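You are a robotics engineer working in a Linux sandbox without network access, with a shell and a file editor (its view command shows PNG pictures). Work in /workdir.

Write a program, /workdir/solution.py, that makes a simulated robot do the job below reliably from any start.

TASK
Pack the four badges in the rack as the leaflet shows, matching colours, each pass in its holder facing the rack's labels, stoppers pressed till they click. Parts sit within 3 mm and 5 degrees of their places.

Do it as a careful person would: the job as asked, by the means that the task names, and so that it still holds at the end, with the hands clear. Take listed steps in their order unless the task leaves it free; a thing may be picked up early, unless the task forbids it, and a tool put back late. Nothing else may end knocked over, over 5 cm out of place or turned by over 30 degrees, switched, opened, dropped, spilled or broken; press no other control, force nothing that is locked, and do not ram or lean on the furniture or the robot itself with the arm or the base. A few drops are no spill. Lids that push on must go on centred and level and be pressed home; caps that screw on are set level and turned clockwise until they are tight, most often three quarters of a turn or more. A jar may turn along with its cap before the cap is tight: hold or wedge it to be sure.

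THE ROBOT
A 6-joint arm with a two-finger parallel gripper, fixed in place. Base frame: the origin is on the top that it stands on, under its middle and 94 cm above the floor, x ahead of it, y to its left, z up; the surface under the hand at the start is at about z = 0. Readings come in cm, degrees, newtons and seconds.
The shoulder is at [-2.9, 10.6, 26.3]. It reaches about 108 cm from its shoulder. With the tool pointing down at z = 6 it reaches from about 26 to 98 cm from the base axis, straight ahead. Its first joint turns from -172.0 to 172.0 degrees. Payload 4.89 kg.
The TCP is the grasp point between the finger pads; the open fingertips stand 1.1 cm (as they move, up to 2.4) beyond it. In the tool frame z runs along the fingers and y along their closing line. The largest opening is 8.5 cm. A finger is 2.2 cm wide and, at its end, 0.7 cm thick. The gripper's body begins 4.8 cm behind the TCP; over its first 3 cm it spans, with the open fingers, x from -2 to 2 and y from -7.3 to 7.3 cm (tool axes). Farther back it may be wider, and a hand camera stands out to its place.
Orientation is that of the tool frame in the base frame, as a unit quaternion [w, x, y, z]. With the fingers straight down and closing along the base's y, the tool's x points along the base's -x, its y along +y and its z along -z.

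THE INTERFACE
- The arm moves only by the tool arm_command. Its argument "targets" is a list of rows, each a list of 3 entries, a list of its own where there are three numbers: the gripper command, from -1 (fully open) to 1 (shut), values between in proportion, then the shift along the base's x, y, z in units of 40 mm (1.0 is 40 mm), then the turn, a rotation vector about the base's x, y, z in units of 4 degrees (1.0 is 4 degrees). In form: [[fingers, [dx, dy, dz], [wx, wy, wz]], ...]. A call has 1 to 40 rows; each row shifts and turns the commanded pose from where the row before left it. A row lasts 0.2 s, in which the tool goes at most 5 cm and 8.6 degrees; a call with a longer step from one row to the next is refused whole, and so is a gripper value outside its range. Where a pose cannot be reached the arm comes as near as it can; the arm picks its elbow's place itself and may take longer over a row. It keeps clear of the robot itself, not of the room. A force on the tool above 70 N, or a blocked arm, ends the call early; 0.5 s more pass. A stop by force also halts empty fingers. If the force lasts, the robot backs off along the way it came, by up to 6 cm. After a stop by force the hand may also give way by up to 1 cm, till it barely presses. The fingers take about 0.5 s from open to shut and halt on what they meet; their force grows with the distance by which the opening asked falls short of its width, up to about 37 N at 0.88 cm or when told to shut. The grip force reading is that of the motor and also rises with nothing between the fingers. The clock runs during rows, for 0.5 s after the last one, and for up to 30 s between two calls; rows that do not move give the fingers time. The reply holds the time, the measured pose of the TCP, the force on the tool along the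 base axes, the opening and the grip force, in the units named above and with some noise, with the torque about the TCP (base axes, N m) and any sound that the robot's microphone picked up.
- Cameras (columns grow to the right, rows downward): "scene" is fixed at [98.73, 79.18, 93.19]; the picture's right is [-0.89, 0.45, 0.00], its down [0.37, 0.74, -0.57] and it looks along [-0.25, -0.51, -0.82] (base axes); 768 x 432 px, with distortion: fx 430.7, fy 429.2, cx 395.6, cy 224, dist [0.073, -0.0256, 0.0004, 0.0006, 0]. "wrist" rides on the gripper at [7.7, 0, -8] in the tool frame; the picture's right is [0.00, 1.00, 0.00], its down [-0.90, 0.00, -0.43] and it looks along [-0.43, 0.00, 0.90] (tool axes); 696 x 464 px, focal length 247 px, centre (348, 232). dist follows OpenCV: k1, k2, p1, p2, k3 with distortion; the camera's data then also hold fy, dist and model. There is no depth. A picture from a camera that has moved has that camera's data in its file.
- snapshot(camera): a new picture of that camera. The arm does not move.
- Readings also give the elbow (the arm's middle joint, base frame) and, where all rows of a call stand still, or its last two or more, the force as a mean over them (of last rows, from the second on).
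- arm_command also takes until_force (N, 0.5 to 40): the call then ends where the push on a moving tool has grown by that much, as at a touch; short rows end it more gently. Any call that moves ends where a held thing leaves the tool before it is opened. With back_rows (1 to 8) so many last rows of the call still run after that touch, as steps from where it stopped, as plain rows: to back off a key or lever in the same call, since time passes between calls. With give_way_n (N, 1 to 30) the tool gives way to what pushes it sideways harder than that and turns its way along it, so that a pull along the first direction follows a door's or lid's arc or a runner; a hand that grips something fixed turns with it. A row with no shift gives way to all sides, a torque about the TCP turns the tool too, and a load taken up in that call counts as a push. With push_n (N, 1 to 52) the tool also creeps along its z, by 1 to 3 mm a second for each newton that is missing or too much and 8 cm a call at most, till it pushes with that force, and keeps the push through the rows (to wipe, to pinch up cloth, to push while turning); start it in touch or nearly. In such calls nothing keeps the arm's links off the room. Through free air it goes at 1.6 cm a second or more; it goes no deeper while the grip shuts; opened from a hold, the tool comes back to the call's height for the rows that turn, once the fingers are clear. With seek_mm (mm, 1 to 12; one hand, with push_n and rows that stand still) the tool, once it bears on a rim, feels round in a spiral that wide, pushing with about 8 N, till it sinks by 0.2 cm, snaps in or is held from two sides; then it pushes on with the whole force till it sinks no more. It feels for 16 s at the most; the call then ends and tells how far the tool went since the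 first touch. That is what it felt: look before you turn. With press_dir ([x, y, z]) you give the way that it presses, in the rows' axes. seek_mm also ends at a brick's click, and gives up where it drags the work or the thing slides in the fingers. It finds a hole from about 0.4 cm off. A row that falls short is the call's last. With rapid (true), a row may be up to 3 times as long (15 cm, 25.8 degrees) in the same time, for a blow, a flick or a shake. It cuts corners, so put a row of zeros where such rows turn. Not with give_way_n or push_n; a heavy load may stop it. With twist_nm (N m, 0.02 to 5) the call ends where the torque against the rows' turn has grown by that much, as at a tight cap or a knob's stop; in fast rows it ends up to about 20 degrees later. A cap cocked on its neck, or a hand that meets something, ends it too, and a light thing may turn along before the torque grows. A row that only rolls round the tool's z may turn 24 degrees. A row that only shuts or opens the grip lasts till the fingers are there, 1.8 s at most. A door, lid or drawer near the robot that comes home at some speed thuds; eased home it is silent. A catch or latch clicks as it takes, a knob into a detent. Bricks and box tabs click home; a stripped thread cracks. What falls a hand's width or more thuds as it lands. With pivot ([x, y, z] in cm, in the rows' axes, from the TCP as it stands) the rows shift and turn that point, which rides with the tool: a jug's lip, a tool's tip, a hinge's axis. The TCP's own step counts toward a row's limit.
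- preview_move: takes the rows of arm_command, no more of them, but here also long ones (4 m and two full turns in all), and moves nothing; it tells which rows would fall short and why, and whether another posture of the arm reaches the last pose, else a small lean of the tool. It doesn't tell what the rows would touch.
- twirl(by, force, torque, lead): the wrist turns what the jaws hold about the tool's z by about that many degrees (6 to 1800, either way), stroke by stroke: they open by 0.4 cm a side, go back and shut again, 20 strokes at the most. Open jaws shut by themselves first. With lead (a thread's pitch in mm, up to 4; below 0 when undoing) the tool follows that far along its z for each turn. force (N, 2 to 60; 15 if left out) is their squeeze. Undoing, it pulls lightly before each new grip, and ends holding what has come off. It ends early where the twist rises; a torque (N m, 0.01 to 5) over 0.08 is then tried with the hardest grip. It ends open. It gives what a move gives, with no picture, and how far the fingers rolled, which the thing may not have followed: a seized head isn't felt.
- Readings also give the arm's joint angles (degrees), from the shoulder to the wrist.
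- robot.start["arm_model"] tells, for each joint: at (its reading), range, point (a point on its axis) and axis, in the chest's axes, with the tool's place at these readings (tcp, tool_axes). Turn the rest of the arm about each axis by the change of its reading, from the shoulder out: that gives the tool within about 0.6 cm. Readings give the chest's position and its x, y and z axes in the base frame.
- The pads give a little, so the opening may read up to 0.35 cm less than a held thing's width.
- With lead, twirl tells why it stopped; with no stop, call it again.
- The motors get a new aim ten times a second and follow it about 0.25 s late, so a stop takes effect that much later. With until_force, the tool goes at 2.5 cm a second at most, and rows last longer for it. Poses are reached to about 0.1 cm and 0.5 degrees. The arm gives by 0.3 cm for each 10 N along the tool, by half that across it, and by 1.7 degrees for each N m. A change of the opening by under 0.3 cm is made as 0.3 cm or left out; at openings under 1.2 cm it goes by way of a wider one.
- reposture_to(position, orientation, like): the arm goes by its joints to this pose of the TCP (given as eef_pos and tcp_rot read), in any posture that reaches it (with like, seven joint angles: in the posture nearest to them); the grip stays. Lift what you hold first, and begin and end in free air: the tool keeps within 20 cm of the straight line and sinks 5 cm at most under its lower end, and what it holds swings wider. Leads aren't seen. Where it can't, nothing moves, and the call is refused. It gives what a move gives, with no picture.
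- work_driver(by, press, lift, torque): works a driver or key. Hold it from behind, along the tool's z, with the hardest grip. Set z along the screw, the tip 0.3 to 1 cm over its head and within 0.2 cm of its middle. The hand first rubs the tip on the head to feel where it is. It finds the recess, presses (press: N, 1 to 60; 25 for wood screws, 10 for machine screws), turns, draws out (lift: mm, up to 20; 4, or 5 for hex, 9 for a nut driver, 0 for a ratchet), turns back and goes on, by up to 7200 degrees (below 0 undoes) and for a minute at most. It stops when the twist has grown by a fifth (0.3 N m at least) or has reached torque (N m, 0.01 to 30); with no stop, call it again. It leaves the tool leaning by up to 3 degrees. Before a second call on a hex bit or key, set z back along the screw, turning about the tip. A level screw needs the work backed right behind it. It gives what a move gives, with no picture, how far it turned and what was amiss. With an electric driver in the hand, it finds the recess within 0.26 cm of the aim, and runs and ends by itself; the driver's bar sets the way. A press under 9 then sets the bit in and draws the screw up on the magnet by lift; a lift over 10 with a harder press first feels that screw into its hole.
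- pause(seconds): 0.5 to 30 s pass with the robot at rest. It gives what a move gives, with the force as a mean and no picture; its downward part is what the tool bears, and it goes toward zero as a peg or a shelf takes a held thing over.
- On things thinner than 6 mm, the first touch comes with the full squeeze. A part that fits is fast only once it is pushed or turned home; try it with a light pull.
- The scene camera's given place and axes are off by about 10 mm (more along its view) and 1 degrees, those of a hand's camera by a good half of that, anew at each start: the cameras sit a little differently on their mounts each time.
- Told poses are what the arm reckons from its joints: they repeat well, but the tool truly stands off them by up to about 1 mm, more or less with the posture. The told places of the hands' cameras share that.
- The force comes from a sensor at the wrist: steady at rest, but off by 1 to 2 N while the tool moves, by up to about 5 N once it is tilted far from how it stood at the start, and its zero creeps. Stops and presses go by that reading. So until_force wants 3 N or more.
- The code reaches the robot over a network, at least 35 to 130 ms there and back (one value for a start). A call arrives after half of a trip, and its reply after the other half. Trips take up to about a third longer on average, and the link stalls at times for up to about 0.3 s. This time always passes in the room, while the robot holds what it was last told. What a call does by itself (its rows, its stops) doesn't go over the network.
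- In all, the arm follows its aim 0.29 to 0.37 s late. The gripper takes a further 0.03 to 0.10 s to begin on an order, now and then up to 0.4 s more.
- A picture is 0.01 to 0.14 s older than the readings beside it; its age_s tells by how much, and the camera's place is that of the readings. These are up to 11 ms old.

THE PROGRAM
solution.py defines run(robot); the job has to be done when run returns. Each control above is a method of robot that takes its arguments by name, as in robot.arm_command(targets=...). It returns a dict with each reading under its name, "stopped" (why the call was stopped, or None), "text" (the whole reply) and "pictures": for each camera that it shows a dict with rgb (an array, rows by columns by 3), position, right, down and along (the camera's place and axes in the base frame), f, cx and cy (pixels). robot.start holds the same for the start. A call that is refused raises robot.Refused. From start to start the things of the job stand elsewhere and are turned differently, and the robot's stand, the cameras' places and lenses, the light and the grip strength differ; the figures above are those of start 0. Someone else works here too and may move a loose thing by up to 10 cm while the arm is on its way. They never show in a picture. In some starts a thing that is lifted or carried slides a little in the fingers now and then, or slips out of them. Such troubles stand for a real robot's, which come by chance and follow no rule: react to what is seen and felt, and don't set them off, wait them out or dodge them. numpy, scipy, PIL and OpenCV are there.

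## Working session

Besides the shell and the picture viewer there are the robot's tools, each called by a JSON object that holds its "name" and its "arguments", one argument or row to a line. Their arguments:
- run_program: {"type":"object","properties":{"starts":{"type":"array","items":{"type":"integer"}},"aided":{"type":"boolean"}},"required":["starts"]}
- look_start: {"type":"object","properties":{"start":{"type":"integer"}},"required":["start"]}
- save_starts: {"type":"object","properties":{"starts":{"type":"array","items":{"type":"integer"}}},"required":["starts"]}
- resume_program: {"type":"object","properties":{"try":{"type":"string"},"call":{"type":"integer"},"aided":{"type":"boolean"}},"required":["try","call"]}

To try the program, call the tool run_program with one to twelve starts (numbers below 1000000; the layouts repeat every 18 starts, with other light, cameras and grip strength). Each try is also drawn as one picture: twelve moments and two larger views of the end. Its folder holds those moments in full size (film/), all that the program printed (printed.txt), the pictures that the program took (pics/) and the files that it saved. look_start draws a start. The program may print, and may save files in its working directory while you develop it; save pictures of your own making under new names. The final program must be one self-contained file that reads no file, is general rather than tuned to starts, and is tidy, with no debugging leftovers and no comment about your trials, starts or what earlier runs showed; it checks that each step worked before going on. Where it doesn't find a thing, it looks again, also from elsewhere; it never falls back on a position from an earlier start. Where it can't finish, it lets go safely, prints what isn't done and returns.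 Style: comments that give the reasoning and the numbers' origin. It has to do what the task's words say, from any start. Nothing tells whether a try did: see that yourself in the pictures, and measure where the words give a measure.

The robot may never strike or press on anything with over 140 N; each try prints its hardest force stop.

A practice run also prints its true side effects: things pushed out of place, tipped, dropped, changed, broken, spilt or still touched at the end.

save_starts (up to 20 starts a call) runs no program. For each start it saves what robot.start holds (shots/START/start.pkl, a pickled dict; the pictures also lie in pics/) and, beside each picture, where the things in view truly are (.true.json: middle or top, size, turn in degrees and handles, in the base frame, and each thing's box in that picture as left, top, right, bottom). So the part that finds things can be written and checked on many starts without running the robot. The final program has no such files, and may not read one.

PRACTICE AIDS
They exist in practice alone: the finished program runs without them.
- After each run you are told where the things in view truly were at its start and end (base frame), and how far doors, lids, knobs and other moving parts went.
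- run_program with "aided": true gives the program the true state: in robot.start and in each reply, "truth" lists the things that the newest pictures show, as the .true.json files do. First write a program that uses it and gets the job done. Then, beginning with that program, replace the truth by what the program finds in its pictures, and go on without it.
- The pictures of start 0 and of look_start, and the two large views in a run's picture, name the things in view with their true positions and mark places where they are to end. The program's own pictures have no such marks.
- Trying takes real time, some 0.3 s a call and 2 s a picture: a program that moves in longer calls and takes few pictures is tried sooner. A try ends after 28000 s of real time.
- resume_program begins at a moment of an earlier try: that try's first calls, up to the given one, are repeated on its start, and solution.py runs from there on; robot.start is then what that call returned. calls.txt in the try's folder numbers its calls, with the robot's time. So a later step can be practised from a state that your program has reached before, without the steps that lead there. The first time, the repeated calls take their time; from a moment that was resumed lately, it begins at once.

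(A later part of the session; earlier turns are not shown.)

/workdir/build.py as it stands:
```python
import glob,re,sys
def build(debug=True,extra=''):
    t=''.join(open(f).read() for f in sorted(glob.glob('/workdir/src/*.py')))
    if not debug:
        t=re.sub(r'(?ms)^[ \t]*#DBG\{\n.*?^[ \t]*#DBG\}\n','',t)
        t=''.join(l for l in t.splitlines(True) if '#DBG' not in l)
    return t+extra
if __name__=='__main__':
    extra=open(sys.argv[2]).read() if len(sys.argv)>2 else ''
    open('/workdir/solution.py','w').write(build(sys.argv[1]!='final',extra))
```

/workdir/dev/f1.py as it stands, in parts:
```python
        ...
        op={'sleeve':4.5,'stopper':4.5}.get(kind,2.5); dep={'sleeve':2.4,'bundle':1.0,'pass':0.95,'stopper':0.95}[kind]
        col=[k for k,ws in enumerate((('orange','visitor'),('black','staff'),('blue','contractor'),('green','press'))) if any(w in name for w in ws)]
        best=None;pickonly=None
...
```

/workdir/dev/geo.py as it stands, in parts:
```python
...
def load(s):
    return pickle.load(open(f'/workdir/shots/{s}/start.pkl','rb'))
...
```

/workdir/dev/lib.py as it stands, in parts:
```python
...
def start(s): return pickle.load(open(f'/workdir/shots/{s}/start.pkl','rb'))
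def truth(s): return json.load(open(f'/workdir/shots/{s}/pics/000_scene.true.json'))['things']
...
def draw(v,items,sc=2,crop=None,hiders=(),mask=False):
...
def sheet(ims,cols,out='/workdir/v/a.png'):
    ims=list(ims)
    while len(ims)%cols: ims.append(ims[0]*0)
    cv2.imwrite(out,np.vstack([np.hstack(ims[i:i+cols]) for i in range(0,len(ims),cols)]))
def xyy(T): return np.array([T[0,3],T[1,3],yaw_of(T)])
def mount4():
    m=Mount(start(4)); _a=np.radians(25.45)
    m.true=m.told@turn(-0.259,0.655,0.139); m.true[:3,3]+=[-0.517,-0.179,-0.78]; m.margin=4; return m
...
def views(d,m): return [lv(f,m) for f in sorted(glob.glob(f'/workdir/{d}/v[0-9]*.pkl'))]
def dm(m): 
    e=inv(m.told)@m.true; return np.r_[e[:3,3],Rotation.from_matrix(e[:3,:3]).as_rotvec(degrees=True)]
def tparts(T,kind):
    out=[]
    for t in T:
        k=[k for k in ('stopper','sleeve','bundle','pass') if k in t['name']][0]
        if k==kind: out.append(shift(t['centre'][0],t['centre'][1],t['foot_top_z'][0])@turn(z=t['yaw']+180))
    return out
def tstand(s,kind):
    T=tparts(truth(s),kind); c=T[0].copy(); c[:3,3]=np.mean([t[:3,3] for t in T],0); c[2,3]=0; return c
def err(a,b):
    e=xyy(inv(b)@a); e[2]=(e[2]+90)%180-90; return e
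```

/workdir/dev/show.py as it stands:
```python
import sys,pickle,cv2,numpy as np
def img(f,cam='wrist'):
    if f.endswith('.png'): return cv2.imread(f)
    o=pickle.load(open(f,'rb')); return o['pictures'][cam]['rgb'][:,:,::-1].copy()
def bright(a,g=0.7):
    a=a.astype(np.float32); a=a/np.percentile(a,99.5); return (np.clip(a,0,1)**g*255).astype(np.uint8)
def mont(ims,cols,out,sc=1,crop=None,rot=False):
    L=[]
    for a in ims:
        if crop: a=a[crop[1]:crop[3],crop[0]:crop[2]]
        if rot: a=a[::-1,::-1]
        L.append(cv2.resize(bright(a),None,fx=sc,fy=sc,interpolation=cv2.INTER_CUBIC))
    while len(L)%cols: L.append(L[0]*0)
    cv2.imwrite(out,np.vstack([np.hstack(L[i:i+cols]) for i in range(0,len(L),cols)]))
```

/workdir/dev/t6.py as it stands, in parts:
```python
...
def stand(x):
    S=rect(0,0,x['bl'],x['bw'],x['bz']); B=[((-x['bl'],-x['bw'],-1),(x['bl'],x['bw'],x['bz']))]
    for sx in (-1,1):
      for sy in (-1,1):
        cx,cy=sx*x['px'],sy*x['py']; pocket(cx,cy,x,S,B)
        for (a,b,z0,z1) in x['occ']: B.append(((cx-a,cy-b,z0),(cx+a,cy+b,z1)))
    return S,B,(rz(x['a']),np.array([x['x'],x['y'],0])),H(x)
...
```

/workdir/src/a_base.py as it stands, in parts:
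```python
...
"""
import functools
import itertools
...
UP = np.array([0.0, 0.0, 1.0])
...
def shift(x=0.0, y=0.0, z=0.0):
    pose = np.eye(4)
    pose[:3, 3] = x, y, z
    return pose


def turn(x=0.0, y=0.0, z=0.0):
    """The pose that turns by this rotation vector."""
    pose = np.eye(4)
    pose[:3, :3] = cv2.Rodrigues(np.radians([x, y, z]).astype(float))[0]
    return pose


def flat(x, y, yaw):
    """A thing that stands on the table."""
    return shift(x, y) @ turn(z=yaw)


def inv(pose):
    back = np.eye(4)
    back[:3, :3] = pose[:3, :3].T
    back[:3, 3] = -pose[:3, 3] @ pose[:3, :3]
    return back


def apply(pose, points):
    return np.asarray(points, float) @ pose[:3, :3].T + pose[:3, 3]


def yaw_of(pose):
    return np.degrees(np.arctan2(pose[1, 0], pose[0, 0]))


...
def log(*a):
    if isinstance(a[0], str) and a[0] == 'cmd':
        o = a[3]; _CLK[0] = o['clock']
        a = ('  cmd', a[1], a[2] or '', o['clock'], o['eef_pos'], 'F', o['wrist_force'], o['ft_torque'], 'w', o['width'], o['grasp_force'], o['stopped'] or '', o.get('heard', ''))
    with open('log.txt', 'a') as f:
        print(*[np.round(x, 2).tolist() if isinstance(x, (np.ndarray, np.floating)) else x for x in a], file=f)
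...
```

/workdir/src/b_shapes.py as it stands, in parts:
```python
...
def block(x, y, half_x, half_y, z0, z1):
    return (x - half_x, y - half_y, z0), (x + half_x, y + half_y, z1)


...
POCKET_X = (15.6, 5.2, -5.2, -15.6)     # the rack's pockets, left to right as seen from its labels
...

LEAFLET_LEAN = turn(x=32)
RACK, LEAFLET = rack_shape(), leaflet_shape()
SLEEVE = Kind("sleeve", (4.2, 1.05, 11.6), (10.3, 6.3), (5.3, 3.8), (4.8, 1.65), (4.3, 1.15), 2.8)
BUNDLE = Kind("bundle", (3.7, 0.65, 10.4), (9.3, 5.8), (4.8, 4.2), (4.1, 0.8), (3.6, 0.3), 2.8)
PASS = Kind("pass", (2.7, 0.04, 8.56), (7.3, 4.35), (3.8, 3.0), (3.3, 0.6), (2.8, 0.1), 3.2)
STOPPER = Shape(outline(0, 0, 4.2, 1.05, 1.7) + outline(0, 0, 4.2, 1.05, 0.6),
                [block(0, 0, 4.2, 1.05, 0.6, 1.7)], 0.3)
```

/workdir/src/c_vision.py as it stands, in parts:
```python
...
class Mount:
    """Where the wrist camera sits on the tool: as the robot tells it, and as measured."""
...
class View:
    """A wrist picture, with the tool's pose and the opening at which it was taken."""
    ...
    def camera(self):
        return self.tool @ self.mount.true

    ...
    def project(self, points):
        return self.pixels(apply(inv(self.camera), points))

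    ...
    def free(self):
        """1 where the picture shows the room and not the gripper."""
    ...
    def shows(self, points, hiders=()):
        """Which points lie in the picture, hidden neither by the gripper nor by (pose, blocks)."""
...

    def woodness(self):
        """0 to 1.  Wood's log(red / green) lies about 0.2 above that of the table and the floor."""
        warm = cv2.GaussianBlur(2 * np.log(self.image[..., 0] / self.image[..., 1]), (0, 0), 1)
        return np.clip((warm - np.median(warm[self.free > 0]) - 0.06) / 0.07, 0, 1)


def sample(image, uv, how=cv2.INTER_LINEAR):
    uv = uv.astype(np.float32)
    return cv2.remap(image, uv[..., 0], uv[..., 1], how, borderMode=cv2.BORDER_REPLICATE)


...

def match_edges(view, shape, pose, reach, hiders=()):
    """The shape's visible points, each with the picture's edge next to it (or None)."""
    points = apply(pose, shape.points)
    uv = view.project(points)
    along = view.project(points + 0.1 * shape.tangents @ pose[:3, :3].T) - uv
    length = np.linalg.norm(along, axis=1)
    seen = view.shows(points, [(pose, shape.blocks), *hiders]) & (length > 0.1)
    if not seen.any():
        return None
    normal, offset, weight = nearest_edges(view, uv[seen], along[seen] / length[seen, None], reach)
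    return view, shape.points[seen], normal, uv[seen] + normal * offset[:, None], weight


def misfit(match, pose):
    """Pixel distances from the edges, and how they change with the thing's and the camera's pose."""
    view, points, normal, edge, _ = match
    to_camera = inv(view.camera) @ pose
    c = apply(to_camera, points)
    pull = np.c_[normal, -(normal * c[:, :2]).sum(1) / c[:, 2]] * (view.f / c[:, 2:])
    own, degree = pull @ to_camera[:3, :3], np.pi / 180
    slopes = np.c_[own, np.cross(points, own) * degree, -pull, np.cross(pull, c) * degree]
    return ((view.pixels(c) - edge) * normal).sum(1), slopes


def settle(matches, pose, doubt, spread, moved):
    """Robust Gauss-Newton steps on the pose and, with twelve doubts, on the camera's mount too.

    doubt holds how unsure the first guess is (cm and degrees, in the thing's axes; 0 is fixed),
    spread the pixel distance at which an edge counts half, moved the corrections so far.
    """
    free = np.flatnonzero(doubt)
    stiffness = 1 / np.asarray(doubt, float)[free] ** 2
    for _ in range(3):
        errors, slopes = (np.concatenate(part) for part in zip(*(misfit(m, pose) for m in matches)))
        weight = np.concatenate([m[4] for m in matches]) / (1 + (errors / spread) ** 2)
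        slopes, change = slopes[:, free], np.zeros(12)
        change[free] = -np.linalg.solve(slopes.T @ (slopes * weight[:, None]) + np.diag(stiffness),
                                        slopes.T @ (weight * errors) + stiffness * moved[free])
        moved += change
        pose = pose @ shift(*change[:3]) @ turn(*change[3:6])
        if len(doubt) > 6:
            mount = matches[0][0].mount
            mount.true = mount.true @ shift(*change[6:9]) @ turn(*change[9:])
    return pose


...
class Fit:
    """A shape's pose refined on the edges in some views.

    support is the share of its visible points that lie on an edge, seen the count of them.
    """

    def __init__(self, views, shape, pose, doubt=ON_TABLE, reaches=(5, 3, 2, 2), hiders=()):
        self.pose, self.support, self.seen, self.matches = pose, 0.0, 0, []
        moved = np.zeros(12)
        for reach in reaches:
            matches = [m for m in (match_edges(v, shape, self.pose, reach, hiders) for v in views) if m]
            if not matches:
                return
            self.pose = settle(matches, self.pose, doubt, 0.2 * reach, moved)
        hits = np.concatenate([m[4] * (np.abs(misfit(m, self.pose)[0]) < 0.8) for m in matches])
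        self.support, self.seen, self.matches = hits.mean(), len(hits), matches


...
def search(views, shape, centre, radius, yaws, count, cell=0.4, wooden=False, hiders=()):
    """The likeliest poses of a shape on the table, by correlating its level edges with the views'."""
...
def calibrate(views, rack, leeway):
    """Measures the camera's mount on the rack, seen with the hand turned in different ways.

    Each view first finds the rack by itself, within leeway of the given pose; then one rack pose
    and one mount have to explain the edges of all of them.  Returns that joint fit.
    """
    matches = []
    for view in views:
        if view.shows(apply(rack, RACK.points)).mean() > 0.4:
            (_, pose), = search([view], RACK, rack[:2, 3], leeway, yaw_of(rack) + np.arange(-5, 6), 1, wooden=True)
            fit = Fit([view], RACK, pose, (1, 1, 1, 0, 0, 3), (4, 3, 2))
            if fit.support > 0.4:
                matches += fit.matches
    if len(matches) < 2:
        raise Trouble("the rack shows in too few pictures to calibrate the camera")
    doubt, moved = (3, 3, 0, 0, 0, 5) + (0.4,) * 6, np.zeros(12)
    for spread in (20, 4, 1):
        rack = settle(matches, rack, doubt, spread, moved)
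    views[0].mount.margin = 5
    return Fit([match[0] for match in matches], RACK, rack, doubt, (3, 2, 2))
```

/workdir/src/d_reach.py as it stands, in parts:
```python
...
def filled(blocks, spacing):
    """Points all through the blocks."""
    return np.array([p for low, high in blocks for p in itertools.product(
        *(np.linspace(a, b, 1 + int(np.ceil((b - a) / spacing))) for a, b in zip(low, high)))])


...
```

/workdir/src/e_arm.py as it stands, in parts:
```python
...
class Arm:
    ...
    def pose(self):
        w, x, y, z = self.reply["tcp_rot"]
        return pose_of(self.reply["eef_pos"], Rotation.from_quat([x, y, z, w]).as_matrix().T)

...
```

```bash
cd /workdir/dev; cat > c3.py <<'E'
from lib import *
from scipy.optimize import least_squares
C=pickle.load(open('cal.pkl','rb')); out={}
def pblocks(K): return [block(x,y,K.size[0],max(K.size[1]*0.5,0.1),1,1+K.height) for x,y in K.slots] if K is not SLEEVE else []
for s in range(18):
    m=Mount(start(s)); m.margin=5; V=views(f'data/v{s}',m); m.true,r,lf=C[s]
    ms=[]
    for K in (SLEEVE,BUNDLE,PASS):
        T=tstand(s,K.name)
        for v in V:
            if v.shows(apply(T,K.stand.points)).mean()>0.7 and np.linalg.norm(v.camera[:2,3]-T[:2,3])<55:
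                (_,p),=search([v],K.stand,T[:2,3],1.5,yaw_of(T)+np.arange(-2,3),1,cell=0.25,wooden=True)
                f=Fit([v],K.stand,p,reaches=(2,2),hiders=[(T,pblocks(K))]); ms+=[(a,T) for a in f.matches]
    rm=[a for v in V for a in Fit([v],RACK,r,(1,1,1,0,0,3),(4,3,2)).matches if len(a[1])>150]
    m0=m.true.copy()
    for it in range(2):
        def res(x):
            m.true=m.told@shift(*x[:3])@turn(*x[3:6]); rr=r@flat(*x[6:])
            return np.concatenate([misfit(a,T)[0]*a[4] for a,T in ms]+[misfit(a,rr)[0]*a[4] for a in rm]+[x[:6]*2])
        x=least_squares(res,np.r_[dm(m),0,0,0],loss='cauchy',f_scale=0.6).x; res(x); r=r@flat(*x[6:])
        ms=[(a,tstand(s,K.name)) for K in (SLEEVE,BUNDLE,PASS) for a in [match_edges(v,K.stand,tstand(s,K.name),2,[(tstand(s,K.name),pblocks(K))]) for v in V] if a]
        rm=[a for a in [match_edges(v,RACK,r,2) for v in V] if a]
    print(s,x[:6],xyy(r)); out[s]=(m.true,r,lf)
pickle.dump(out,open('cal2.pkl','wb'))
E
python c3.py; cat > c4.py <<'E'
from lib import *
C=pickle.load(open('cal2.pkl','rb'))
for s in range(18):
    m=Mount(start(s)); m.margin=5; V=views(f'data/v{s}',m); m.true,r,lf=C[s]
    t0=time.time(); line=[]; taken=[(r,(21.2,3.2))]
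    for K in (SLEEVE,BUNDLE,PASS):
        T=tstand(s,K.name); c=search(V,K.stand,r[:2,3],55,range(0,180,4),60,cell=0.5,wooden=True)
        c=[(sc,p) for sc,p in c if not any((np.abs(apply(inv(q)@p,K.stand.points)[:,:2])<np.array(h)-1).all(1).any() for q,h in taken)]
        good=[i for i,(sc,p) in enumerate(c) if np.hypot(*err(p,T)[:2])<1.0 and abs(err(p,T)[2])<5]
        g=Fit(V,K.stand,c[0][1],reaches=(3,2,2)); taken.append((g.pose,K.base))
        line.append(f'{K.name} {good[:1]} {c[0][0]:.2f} {c[1][0] if len(c)>1 else 0:.2f} {err(g.pose,T)} {g.support:.2f}|')
    t1=time.time()
    c=search(V,LEAFLET,apply(r,(0,-32,0)),20,yaw_of(r)+np.arange(-24,25,1.5),4,cell=0.5)
    fs=sorted([Fit(V,LEAFLET,p,(2,2,0,0,0,3),(6,3,2)) for sc,p in c],key=lambda f:-f.support)
    print(s,*line,'leaf',xyy(inv(r)@fs[0].pose),[round(float(f.support),2) for f in fs][:2])
    C[s]=(m.true,r,fs[0].pose)
pickle.dump(C,open('cal2.pkl','wb'))
E
python c4.py
```

```text
0 [-0.03  1.01 -0.3   0.62 -0.45  0.  ] [ 80.79  29.95 -90.41]
1 [ 0.54 -0.07  0.88 -0.12  0.38 -0.52] [ 85.17  20.   -90.14]
2 [-0.05  0.17 -0.31 -0.25  0.56  0.05] [ 74.38  38.97 -45.03]
3 [-0.05  0.12 -0.68 -0.48 -0.02 -0.44] [ 75.05 -20.06 -89.9 ]
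4 [-0.06  0.86 -0.71 -0.3   0.64  0.21] [ 44.98 -19.92  -0.05]
5 [ 0.25  0.29 -1.24  0.22  0.4   0.22] [  89.05  -25.18 -135.34]
6 [-0.42 -0.23  0.07 -0.09  0.59  0.76] [ 75.49  25.05 -90.38]
7 [-0.69 -0.32  1.08 -0.08  0.42  0.34] [ 74.32  46.02 -44.72]
8 [ 0.25  1.   -0.74  0.79  0.14  0.05] [ 85.39  19.83 -91.16]
9 [ 0.23  1.12 -1.26  0.24 -0.04 -0.09] [  81.84  -25.19 -135.26]
10 [-0.26 -0.92  0.11 -0.3   0.3  -0.55] [ 80.06  19.97 -89.64]
11 [ 0.2  -0.03  0.53  0.01  0.06  0.25] [  74.51  -46.3  -135.2 ]
12 [-0.98  0.05  1.32 -0.48  0.77  0.15] [ 40.22  44.95 -90.16]
13 [ 0.74  1.25  1.23  0.06 -0.03  0.09] [ 85.78  29.88 -90.35]
14 [ 0.11  0.67  0.68  0.24 -0.26 -0.05] [ 67.26  38.99 -45.  ]
15 [-0.9  -0.24 -0.36 -0.27  0.9   0.15] [ 75.06  19.93 -89.98]
16 [-0.42  0.94 -0.62  0.94 -0.02  0.38] [ 85.69  19.96 -90.29]
17 [-0.38  0.28 -0.52 -0.24  0.85  0.32] [ 80.41  25.07 -90.19]
0 sleeve [0] 0.56 0.34 [0.15 0.12 1.26] 0.54| bundle [0] 0.44 0.31 [-0.16  0.12  1.32] 0.46| pass [0] 0.43 0.27 [-0.04 -0.04 -0.56] 0.56| leaf [ -9.42 -35.29   7.86] [0.44, 0.35]
1 sleeve [0] 0.55 0.32 [ 0.01  0.01 -0.41] 0.67| bundle [] 0.48 0.27 [-0.   -1.15  0.18] 0.53| pass [0] 0.46 0.28 [-0.02 -0.6  -0.81] 0.45| leaf [ -0.5  -31.5   -1.11] [0.46, 0.44]
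2 sleeve [0] 0.51 0.37 [-0.02  0.01  0.08] 0.63| bundle [] 0.51 0.34 [-0.06 -1.3   0.59] 0.49| pass [0] 0.44 0.31 [-0.02 -0.59 -0.35] 0.45| leaf [  2.31 -35.12  -0.93] [0.58, 0.48]
3 sleeve [0] 0.55 0.37 [ 0.01 -0.01  0.05] 0.68| bundle [] 0.51 0.36 [-0.02 -1.11  1.31] 0.44| pass [0] 0.53 0.31 [ 0.06 -0.04  0.54] 0.62| leaf [ -5.28 -31.52   2.05] [0.58, 0.56]
4 sleeve [0] 0.45 0.31 [ 0.09 -0.   -0.24] 0.61| bundle [0] 0.35 0.22 [-0.07  0.05 -1.07] 0.45| pass [0] 0.45 0.30 [-0.06 -0.04 -0.33] 0.49| leaf [  2.86 -27.7   -1.21] [0.54, 0.47]
5 sleeve [0] 0.55 0.36 [ 0.03 -0.04 -0.29] 0.68| bundle [0] 0.49 0.30 [-0.07 -0.11 -2.8 ] 0.51| pass [0] 0.36 0.29 [-0.05 -0.14  0.24] 0.50| leaf [ -4.55 -33.18  -0.03] [0.41, 0.34]
6 sleeve [0] 0.61 0.36 [ 0.08  0.05 -1.31] 0.55| bundle [0] 0.45 0.29 [-0.17 -0.36 -1.28] 0.62| pass [0] 0.47 0.29 [-0.12 -0.18 -2.01] 0.48| leaf [ -7.77 -33.23   1.1 ] [0.51, 0.51]
7 sleeve [0] 0.51 0.36 [-0.39 -0.02 -0.11] 0.64| bundle [0] 0.44 0.28 [-0.08 -0.41  0.33] 0.56| pass [0] 0.47 0.29 [-0.09  0.06 -0.55] 0.58| leaf [  4.85 -33.9    0.62] [0.63, 0.53]
8 sleeve [0] 0.55 0.36 [ 0.14 -0.03 -0.03] 0.62| bundle [0] 0.45 0.28 [-0.11 -0.04  1.7 ] 0.47| pass [0] 0.44 0.31 [ 0.01 -0.17  0.05] 0.53| leaf [ -1.27 -34.78   0.15] [0.48, 0.46]
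9 sleeve [0] 0.61 0.41 [-0.08 -0.02 -0.34] 0.64| bundle [0] 0.47 0.29 [-0.15  0.13 -0.39] 0.65| pass [0] 0.42 0.30 [-0.1  -0.24 -0.68] 0.64| leaf [  5.7  -33.47  -6.36] [0.38, 0.36]
10 sleeve [0] 0.49 0.32 [-0.01 -0.33 -0.55] 0.55| bundle [0] 0.41 0.28 [ 0.06 -0.04  0.6 ] 0.47| pass [0] 0.44 0.29 [ 0.02  0.03 -1.23] 0.50| leaf [  9.28 -34.08  -1.89] [0.5, 0.47]
11 sleeve [0] 0.50 0.36 [-0.14  0.   -0.02] 0.68| bundle [0] 0.41 0.26 [-0.04 -0.2   0.22] 0.57| pass [0] 0.43 0.21 [ 0.09 -0.37  0.01] 0.52| leaf [ -2.35 -34.83  -2.02] [0.46, 0.4]
12 sleeve [0] 0.51 0.30 [ 0.05 -0.01  0.08] 0.61| bundle [0] 0.44 0.30 [ 0.05 -0.69 -1.59] 0.47| pass [0] 0.49 0.34 [-0.01  0.06  0.23] 0.52| leaf [ -4.33 -34.74   2.45] [0.56, 0.42]
13 sleeve [0] 0.53 0.33 [ 0.05 -0.03 -0.53] 0.59| bundle [0] 0.44 0.28 [-0.03  0.25  0.11] 0.47| pass [0] 0.46 0.23 [-0.   -0.05  0.29] 0.62| leaf [ 10.73 -32.87  -1.02] [0.55, 0.51]
14 sleeve [0] 0.55 0.37 [-0.34 -0.15 -1.46] 0.61| bundle [0] 0.49 0.34 [ 0.05 -0.59  1.36] 0.60| pass [0] 0.49 0.30 [-0.01  0.14  0.04] 0.60| leaf [  1.9  -31.48   9.37] [0.59, 0.54]
15 sleeve [0] 0.56 0.34 [ 0.01 -0.1  -1.39] 0.56| bundle [0] 0.44 0.32 [-0.03 -0.54 -0.85] 0.42| pass [0] 0.48 0.31 [ 0.08 -0.19 -0.91] 0.48| leaf [ -4.81 -32.9    6.22] [0.58, 0.55]
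16 sleeve [0] 0.61 0.37 [ 0.05 -0.03 -0.73] 0.67| bundle [0] 0.51 0.31 [-0.13 -0.5  -0.94] 0.62| pass [0] 0.46 0.32 [-0.1  -0.39 -1.95] 0.58| leaf [  6.33 -34.83  -4.54] [0.52, 0.49]
17 sleeve [0] 0.58 0.36 [ 0.04  0.04 -0.04] 0.59| bundle [0] 0.44 0.31 [-0.01 -0.18 -0.26] 0.52| pass [0] 0.44 0.28 [-0.16 -0.34 -0.33] 0.54| leaf [-11.29 -26.2    3.19] [0.54, 0.5]
```

```bash
cd /workdir/dev; python - <<'E'
from lib import *
C=pickle.load(open('cal2.pkl','rb')); ims=[]
for s,ks in ((17,(4,5)),(5,(2,3))):
    m=Mount(start(s)); m.margin=5; V=views(f'data/v{s}',m); m.true,r,lf=C[s]
    ims+=[draw(V[k],[(LEAFLET,lf)],1.5,(100,0,560,330)) for k in ks]
sheet(ims,2)
E
```

```text
(no output)
```

View /workdir/v/a.png

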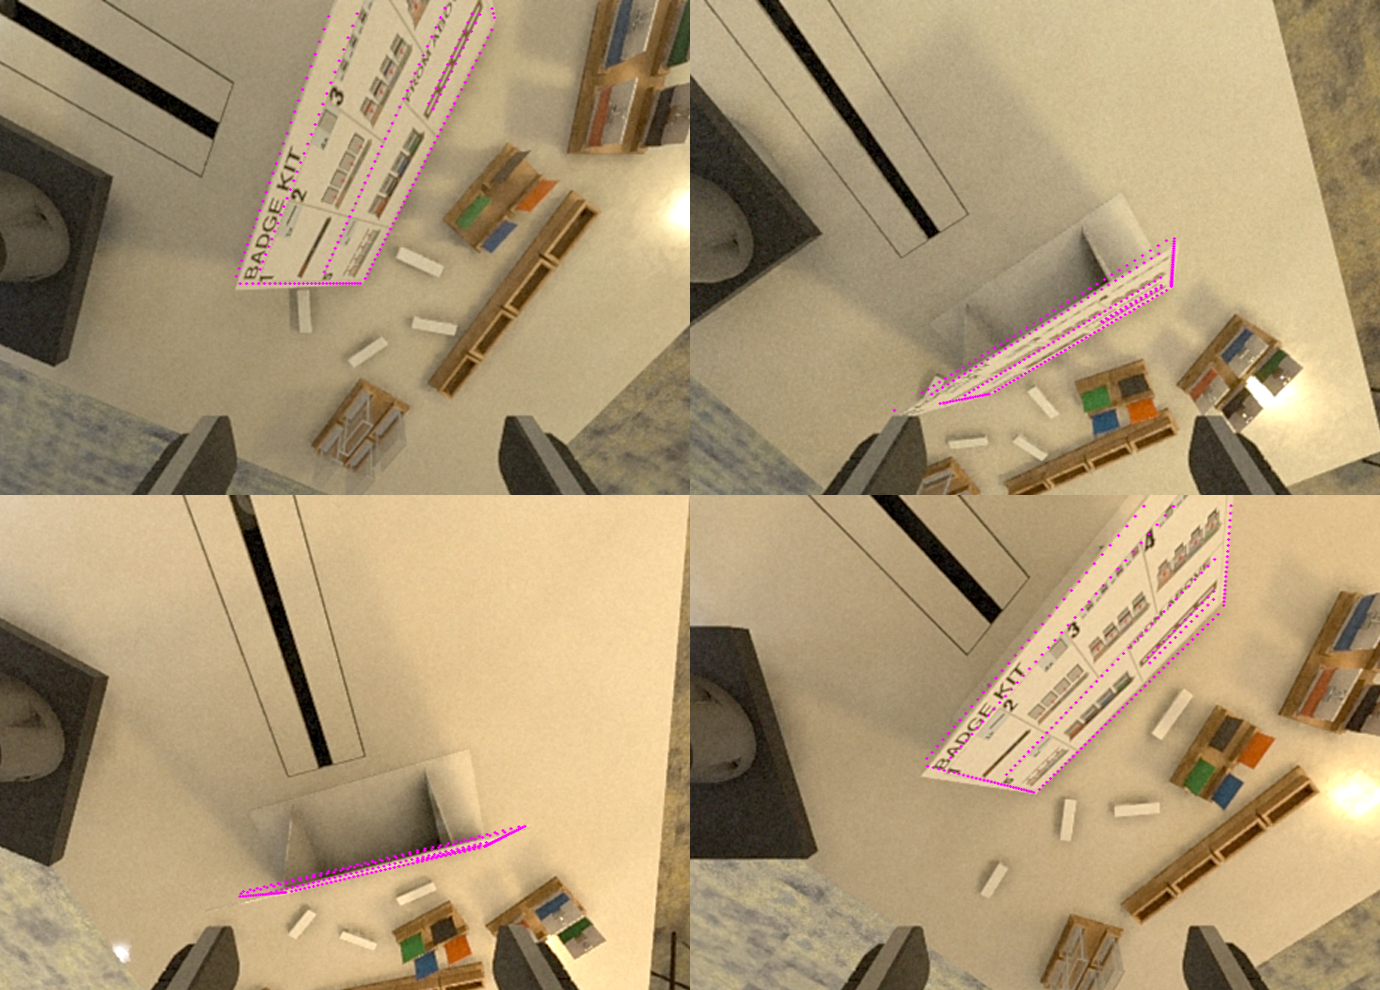

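```bash
cd /workdir/dev; cat > c5.py <<'E'
from lib import *
C=pickle.load(open('cal2.pkl','rb'))
BOARD=[block(0,-0.25,21,0.2,0,30)]
for s in range(18):
    m=Mount(start(s)); m.margin=5; V=views(f'data/v{s}',m); m.true,r,lf=C[s]
    g=Fit(V,LEAFLET,lf,(2,2,0,3,0,3),(6,4,3,2),[(lf@LEAFLET_LEAN,[block(0,-0.25,20.5,0.2,0.5,29.5)])])
    t0=time.time()
    hid=[(lf@LEAFLET_LEAN,BOARD),(r,[block(0,0,21.5,3.5,-1,4.2)]),(lf,[block(0,-10,15,10,-1,3)])]+[(tstand(s,K.name),[block(0,0,*K.base,-1,3)]+[block(x,y,K.size[0],K.size[1]+.2,0,1+K.height) for x,y in K.slots]) for K in (SLEEVE,BUNDLE,PASS)]
    c=search(V,STOPPER,apply(r,(0,-10,0)),60,range(0,180,5),12,cell=0.35,hiders=hid)
    T=tparts(truth(s),'stopper'); line=[]; got=[]
    for sc,p in c:
        if any(np.hypot(*(p-q)[:2,3])<4.5 for q in got): continue
        got.append(p)
        f=Fit(V,STOPPER,p,reaches=(2,2),hiders=hid); e=min((err(f.pose,t) for t in T),key=lambda e:np.hypot(*e[:2]))
        line.append(f'{sc:.2f}/{f.support:.2f}'+('' if np.hypot(*e[:2])<0.5 else f'!{np.hypot(*e[:2]):.0f}'))
    print(s,f'{time.time()-t0:.1f}',*line[:7],'lean',Rotation.from_matrix(g.pose[:3,:3]).as_euler('xyz',degrees=True)[0].round(1),g.support.round(2))
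E
python c5.py
```

```text
0 1.2 0.84/0.94 0.84/0.79!1 0.83/0.77!1 0.82/0.80 0.75/0.47!41 0.60/0.38!32 0.58/0.41!19 lean -0.3 0.48
1 1.3 0.85/0.88 0.83/0.83 0.81/0.82 0.71/0.88 0.65/0.29!42 0.56/0.34!9 0.54/0.59!41 lean -1.5 0.57
2 1.3 0.90/0.94 0.86/0.80 0.80/0.80 0.80/0.85 0.65/0.43!37 0.59/0.37!42 0.55/0.29!11 lean -1.0 0.56
3 1.4 0.87/0.90 0.84/0.78 0.79/0.77 0.68/0.79 0.55/0.45!67 0.55/0.25!12 0.55/0.28!16 lean -1.6 0.63
4 1.4 0.85/0.89 0.83/0.83 0.82/0.86 0.81/0.62!47 0.81/0.78 0.66/0.34!52 0.66/0.61!49 lean -1.3 0.65
5 1.3 0.85/0.90 0.84/0.73 0.84/0.92 0.81/0.78 0.78/0.58!36 0.70/0.59!43 0.58/0.44!42 lean -2.5 0.49
6 1.4 0.89/0.75 0.87/0.97 0.82/0.78 0.73/0.80!1 0.64/0.72!41 0.63/0.60!45 0.59/0.43!12 lean -0.9 0.51
7 1.3 0.85/0.79 0.83/0.72 0.81/0.81 0.65/0.76 0.60/0.44!9 0.58/0.46!22 0.56/0.48!14 lean -1.3 0.83
8 1.2 0.89/0.87 0.85/0.83 0.84/0.84 0.76/0.52!1 0.60/0.33!36 0.60/0.31!56 0.58/0.36!51 lean -0.1 0.56
9 1.4 0.87/0.97 0.84/0.73 0.81/0.83 0.79/0.55!35 0.78/0.85!1 0.70/0.46!44 0.59/0.26!21 lean -1.9 0.56
10 1.4 0.90/0.94 0.86/0.97 0.84/0.84 0.81/0.81 0.59/0.40!7 0.58/0.42!11 0.58/0.24!39 lean -1.0 0.51
11 1.5 0.89/0.90 0.89/0.85 0.83/0.78 0.79/0.75 0.63/0.38!40 0.60/0.35!23 0.58/0.34!33 lean -1.5 0.53
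12 1.4 0.91/0.99 0.89/0.95 0.88/0.96 0.77/0.60 0.65/0.33!36 0.59/0.37!41 0.58/0.46!21 lean -1.0 0.71
13 1.4 0.89/0.82 0.88/0.95 0.80/0.75!1 0.78/0.54!36 0.75/0.64!1 0.66/0.54!41 lean -0.4 0.59
14 1.4 0.87/0.97 0.86/0.84 0.84/0.83 0.79/0.83!1 0.63/0.47!51 0.62/0.54!23 0.62/0.45!63 lean -0.9 0.68
15 1.4 0.88/0.84 0.81/0.82 0.77/0.80 0.75/0.65!1 0.64/0.74!36 0.58/0.39!6 0.58/0.45!10 lean -0.7 0.56
16 1.3 0.89/0.82 0.86/0.87 0.84/0.83 0.82/0.84 0.60/0.63!30 0.60/0.40!40 0.58/0.39!27 lean -0.9 0.55
17 1.3 0.88/0.83 0.87/0.82 0.85/0.78 0.84/0.79 0.65/0.34!40 0.57/0.39!30 0.57/0.25!35 lean -0.4 0.57
```

```bash
cd /workdir/dev; cat > r1.py <<'E'
from lib import *
m=mount4()
V=[]
for f in sorted(glob.glob('/workdir/runs/007_start4/[bp]?.pkl')):
    o=pickle.load(open(f,'rb')); v=View(o['pictures']['wrist'],o.get('width',8.5),m); v.name=f[-6:-4]; V.append(v)
for f in sorted(glob.glob('/workdir/runs/00[2-6]_start4/*.pkl')):
    try:
        o=pickle.load(open(f,'rb')); v=View(o['pictures']['wrist'],o.get('width',8.5),m); v.name=f[14:17]+f[25:-4]; V.append(v)
    except Exception as e: pass
ims=[]
for K in (BUNDLE,PASS):
    T=tstand(4,K.name); hid=[(T,[block(x,y,K.size[0],0.05,1,1+K.height) for x,y in K.slots])]
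    for side in (1,-1):
        for x0,y0 in K.slots:
            P=T@shift(x0,y0,1); z,x=np.mgrid[11:-0.5:-0.04,4*side:-4*side:-0.04*side]; G=apply(P,np.dstack([x,0*x+side*(0.1 if K is PASS else 0.2),z]))
            best=None
            for v in V:
                c=apply(inv(P),v.camera[:3,3])-[0,0,5]
                if c[1]*side<=0: continue
                q=v.shows(G[60:220:20,20:-20:20].reshape(-1,3),hid).mean()**2*abs(c[1])/np.linalg.norm(c)**3
                if best is None or q>best[0]: best=(q,v)
            im=bright(sample(best[1].rgb[:,:,::-1].copy(),best[1].project(G),cv2.INTER_CUBIC)) if best else np.zeros(G.shape,np.uint8)
            for zz in range(0,11): im[int((11-zz)/0.04),:6]=(255,0,255)
            ims.append(im[:287,:199])
sheet(ims,8)
E
python r1.py
```

```text
(no output)
```

View /workdir/v/a.png

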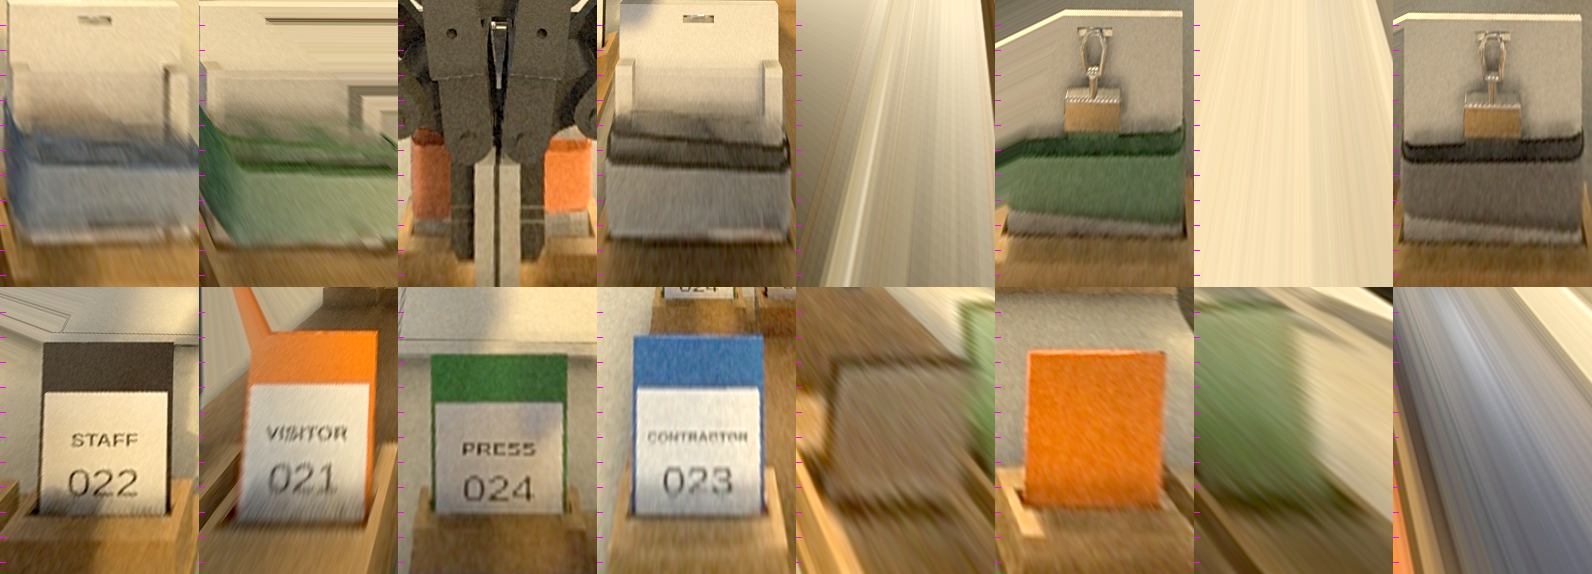

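```bash
cd /workdir; python - <<'E'
s=open('src/c_vision.py').read()
s=s.replace('''def match_edges(view, shape, pose, reach, hiders=()):
    """The shape's visible points, each with the picture's edge next to it (or None)."""''','''Match = collections.namedtuple("Match", "view points tangents normal edge weight")


def match_edges(view, shape, pose, reach, hiders=()):
    """The shape's visible points, each with the picture's edge next to it (or None)."""''')
s=s.replace("return view, shape.points[seen], normal, uv[seen] + normal * offset[:, None], weight","return Match(view, shape.points[seen], shape.tangents[seen], normal, uv[seen] + normal * offset[:, None], weight)")
s=s.replace("view, points, normal, edge, _ = match","view, points, _, normal, edge, _ = match")
s=s.replace("np.concatenate([m[4] for m in matches])","np.concatenate([m.weight for m in matches])").replace("matches[0][0].mount","matches[0].view.mount").replace("[match[0] for match in matches]","[match.view for match in matches]")
s=s.replace('''    support is the share of its visible points that lie on an edge, seen the count of them.
''','''    support is the share of its visible points that lie on an edge: the lesser of the shares
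    along and across it, since a thing that has slid along itself still matches its long edges.
''')
s=s.replace("self.pose, self.support, self.seen, self.matches = pose, 0.0, 0, []","self.pose, self.support, self.matches = pose, 0.0, []")
s=s.replace('''        hits = np.concatenate([m[4] * (np.abs(misfit(m, self.pose)[0]) < 0.8) for m in matches])
        self.support, self.seen, self.matches = hits.mean(), len(hits), matches
''','''        hits = np.concatenate([m.weight * (np.abs(misfit(m, self.pose)[0]) < 1) for m in matches])
        along = np.concatenate([np.abs(m.tangents[:, 0]) > 0.7 for m in matches])
        self.support = min(hits[part].sum() / max(part.sum(), 6) for part in (along, ~along))
        self.matches = matches
''')
s=s.replace("(3, 3, 0, 0, 0, 5) + (0.4,) * 6","(3, 3, 0, 0, 0, 5) + (0.3,) * 6")
s+='''

def tint(views, pose, points, normal, hiders):
    """The colour of a flat patch against the table's, as (weight, log ratios) for each view of it."""
    points, normal = apply(pose, points), pose[:3, :3] @ normal
    found = []
    for view in views:
        sight = view.camera[:3, 3] - points.mean(0)
        distance = np.linalg.norm(sight)
        seen = view.shows(points, hiders)
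        if seen.mean() > 0.6 and sight @ normal > 0.25 * distance:
            colour = np.median(view.colours(points[seen]), 0)
            found.append((view, sight @ normal / distance ** 3, np.log(colour / view.white)))
    return found
'''
s=s.replace('''    def woodness(self):''','''    @functools.cached_property
    def white(self):
        """The table's colour: that of the picture's lighter part."""
        colours = self.image[::4, ::4][self.free[::4, ::4] > 0] ** 2
        return np.median(colours[colours.sum(1) >= np.percentile(colours.sum(1), 50)], 0)

    def woodness(self):''')
open('src/c_vision.py','w').write(s)
s=open('src/a_base.py').read().replace("import functools","import collections\nimport functools")
open('src/a_base.py','w').write(s)
s=open('src/b_shapes.py').read().replace("turn(x=32)","turn(x=31)")
open('src/b_shapes.py','w').write(s)
E
cd dev; cat > r2.py <<'E'
from lib import *
C=pickle.load(open('cal2.pkl','rb'))
def patch(x0,x1,y,z0,z1): return filled([((x0,y,z0),(x1,y,z1))],0.4)
NAMES=(('orange','visitor'),('black','staff'),('blue','contractor'),('green','press'))
def feat(l): return np.array([l[0]-l[1],l[2]-l[1],l.mean()])
D={}
for s in range(18):
    m=Mount(start(s)); m.margin=5; V=views(f'data/v{s}',m); m.true,r,lf=C[s]
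    hid=[(lf@LEAFLET_LEAN,[block(0,-0.25,21,0.2,0,30)]),(r,RACK.blocks)]+[(tstand(s,K.name),list(K.stand.blocks)+[block(x,y,K.size[0],0.05,0,1+K.height) for x,y in K.slots]) for K in (BUNDLE,PASS)]
    for k,x in enumerate(POCKET_X):
        for side in (1,-1):
            o=tint(V,r,filled([((x-3.6,side*2.25,1.25),(x+3.6,side*2.85,1.25))],0.3),UP,hid)+tint(V,r,patch(x-3.6,x+3.6,side*1.8,1.9,3.4),(0,side,0),hid)
            if o: D.setdefault(('label',side,k),[]).append(feat(np.average([a[2] for a in o],0,[a[1] for a in o])))
    for K in (BUNDLE,PASS):
        for t in truth(s):
            if K.name not in t['name']: continue
            k=[i for i,n in enumerate(NAMES) if any(w in t['name'] for w in n)][0]; P=tparts([t],K.name)[0]
            for side in (1,-1):
                pts=patch(-2,2,side*0.1,7.1,8.1) if K is PASS else patch(-2.8,2.8,side*0.6,3.2,4.8)
                o=tint(V,P,pts,(0,side,0),hid)
                if o: D.setdefault((K.name,side,k),[]).append(feat(np.average([a[2] for a in o],0,[a[1] for a in o])))
for k in sorted(D): a=np.array(D[k]); print(k,len(a),a.mean(0),a.std(0))
E
python r2.py
```

```text
Traceback (most recent call last):
  File "/workdir/dev/r2.py", line 12, in <module>
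    o=tint(V,r,filled([((x-3.6,side*2.25,1.25),(x+3.6,side*2.85,1.25))],0.3),UP,hid)+tint(V,r,patch(x-3.6,x+3.6,side*1.8,1.9,3.4),(0,side,0),hid)
               ~~~~~~^^^^^^^^^^^^^^^^^^^^^^^^^^^^^^^^^^^^^^^^^^^^^^^^^^^^^^^
  File "sol", line 569, in filled
  File "sol", line 570, in <genexpr>
ValueError: Number of samples, -1, must be non-negative.
```

```bash
cd /workdir; sed -i 's|1 + int(np.ceil((b - a) / spacing))|1 + int(np.ceil(abs(b - a) / spacing))|' src/d_reach.py; cd dev; python r2.py
```

```text
('bundle', -1, 0) 17 [ 0.4  -0.31 -0.89] [0.09 0.12 0.09]
('bundle', -1, 1) 18 [ 0.13 -0.13 -1.29] [0.04 0.06 0.24]
('bundle', -1, 2) 17 [-0.09  0.21 -0.93] [0.08 0.09 0.11]
('bundle', -1, 3) 18 [-0.09 -0.25 -1.1 ] [0.15 0.11 0.22]
('bundle', 1, 0) 1 [ 0.45 -0.21 -0.65] [0. 0. 0.]
('bundle', 1, 1) 1 [-0.02  0.11 -1.22] [0. 0. 0.]
('bundle', 1, 2) 1 [-0.17  0.27 -0.96] [0. 0. 0.]
('bundle', 1, 3) 1 [-0.42 -0.29 -1.01] [0. 0. 0.]
('label', -1, 0) 18 [ 0.26 -0.49 -1.05] [0.02 0.06 0.1 ]
('label', -1, 1) 18 [ 0.24 -0.41 -0.89] [0.02 0.04 0.1 ]
('label', -1, 2) 18 [ 0.25 -0.42 -0.92] [0.01 0.05 0.09]
('label', -1, 3) 18 [ 0.27 -0.5  -0.96] [0.02 0.04 0.09]
('label', 1, 0) 2 [ 0.65 -1.   -0.84] [0.03 0.05 0.03]
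('label', 1, 1) 2 [ 0.31 -0.54 -1.35] [0.   0.05 0.07]
('label', 1, 2) 2 [-0.08  0.29 -0.75] [0.02 0.07 0.04]
('label', 1, 3) 2 [-0.08 -0.62 -0.89] [0.19 0.06 0.27]
('pass', -1, 0) 18 [ 0.72 -1.38 -1.17] [0.08 0.34 0.14]
('pass', -1, 1) 15 [ 0.1  -0.17 -1.45] [0.02 0.05 0.11]
('pass', -1, 2) 17 [-0.36  0.43 -1.01] [0.18 0.14 0.15]
('pass', 1, 0) 1 [ 0.77 -1.54 -0.91] [0. 0. 0.]
('pass', 1, 1) 1 [ 0.14 -0.15 -1.39] [0. 0. 0.]
('pass', 1, 2) 1 [-0.63  0.58 -0.79] [0. 0. 0.]
('pass', 1, 3) 1 [-0.51 -0.5  -1.  ] [0. 0. 0.]
```

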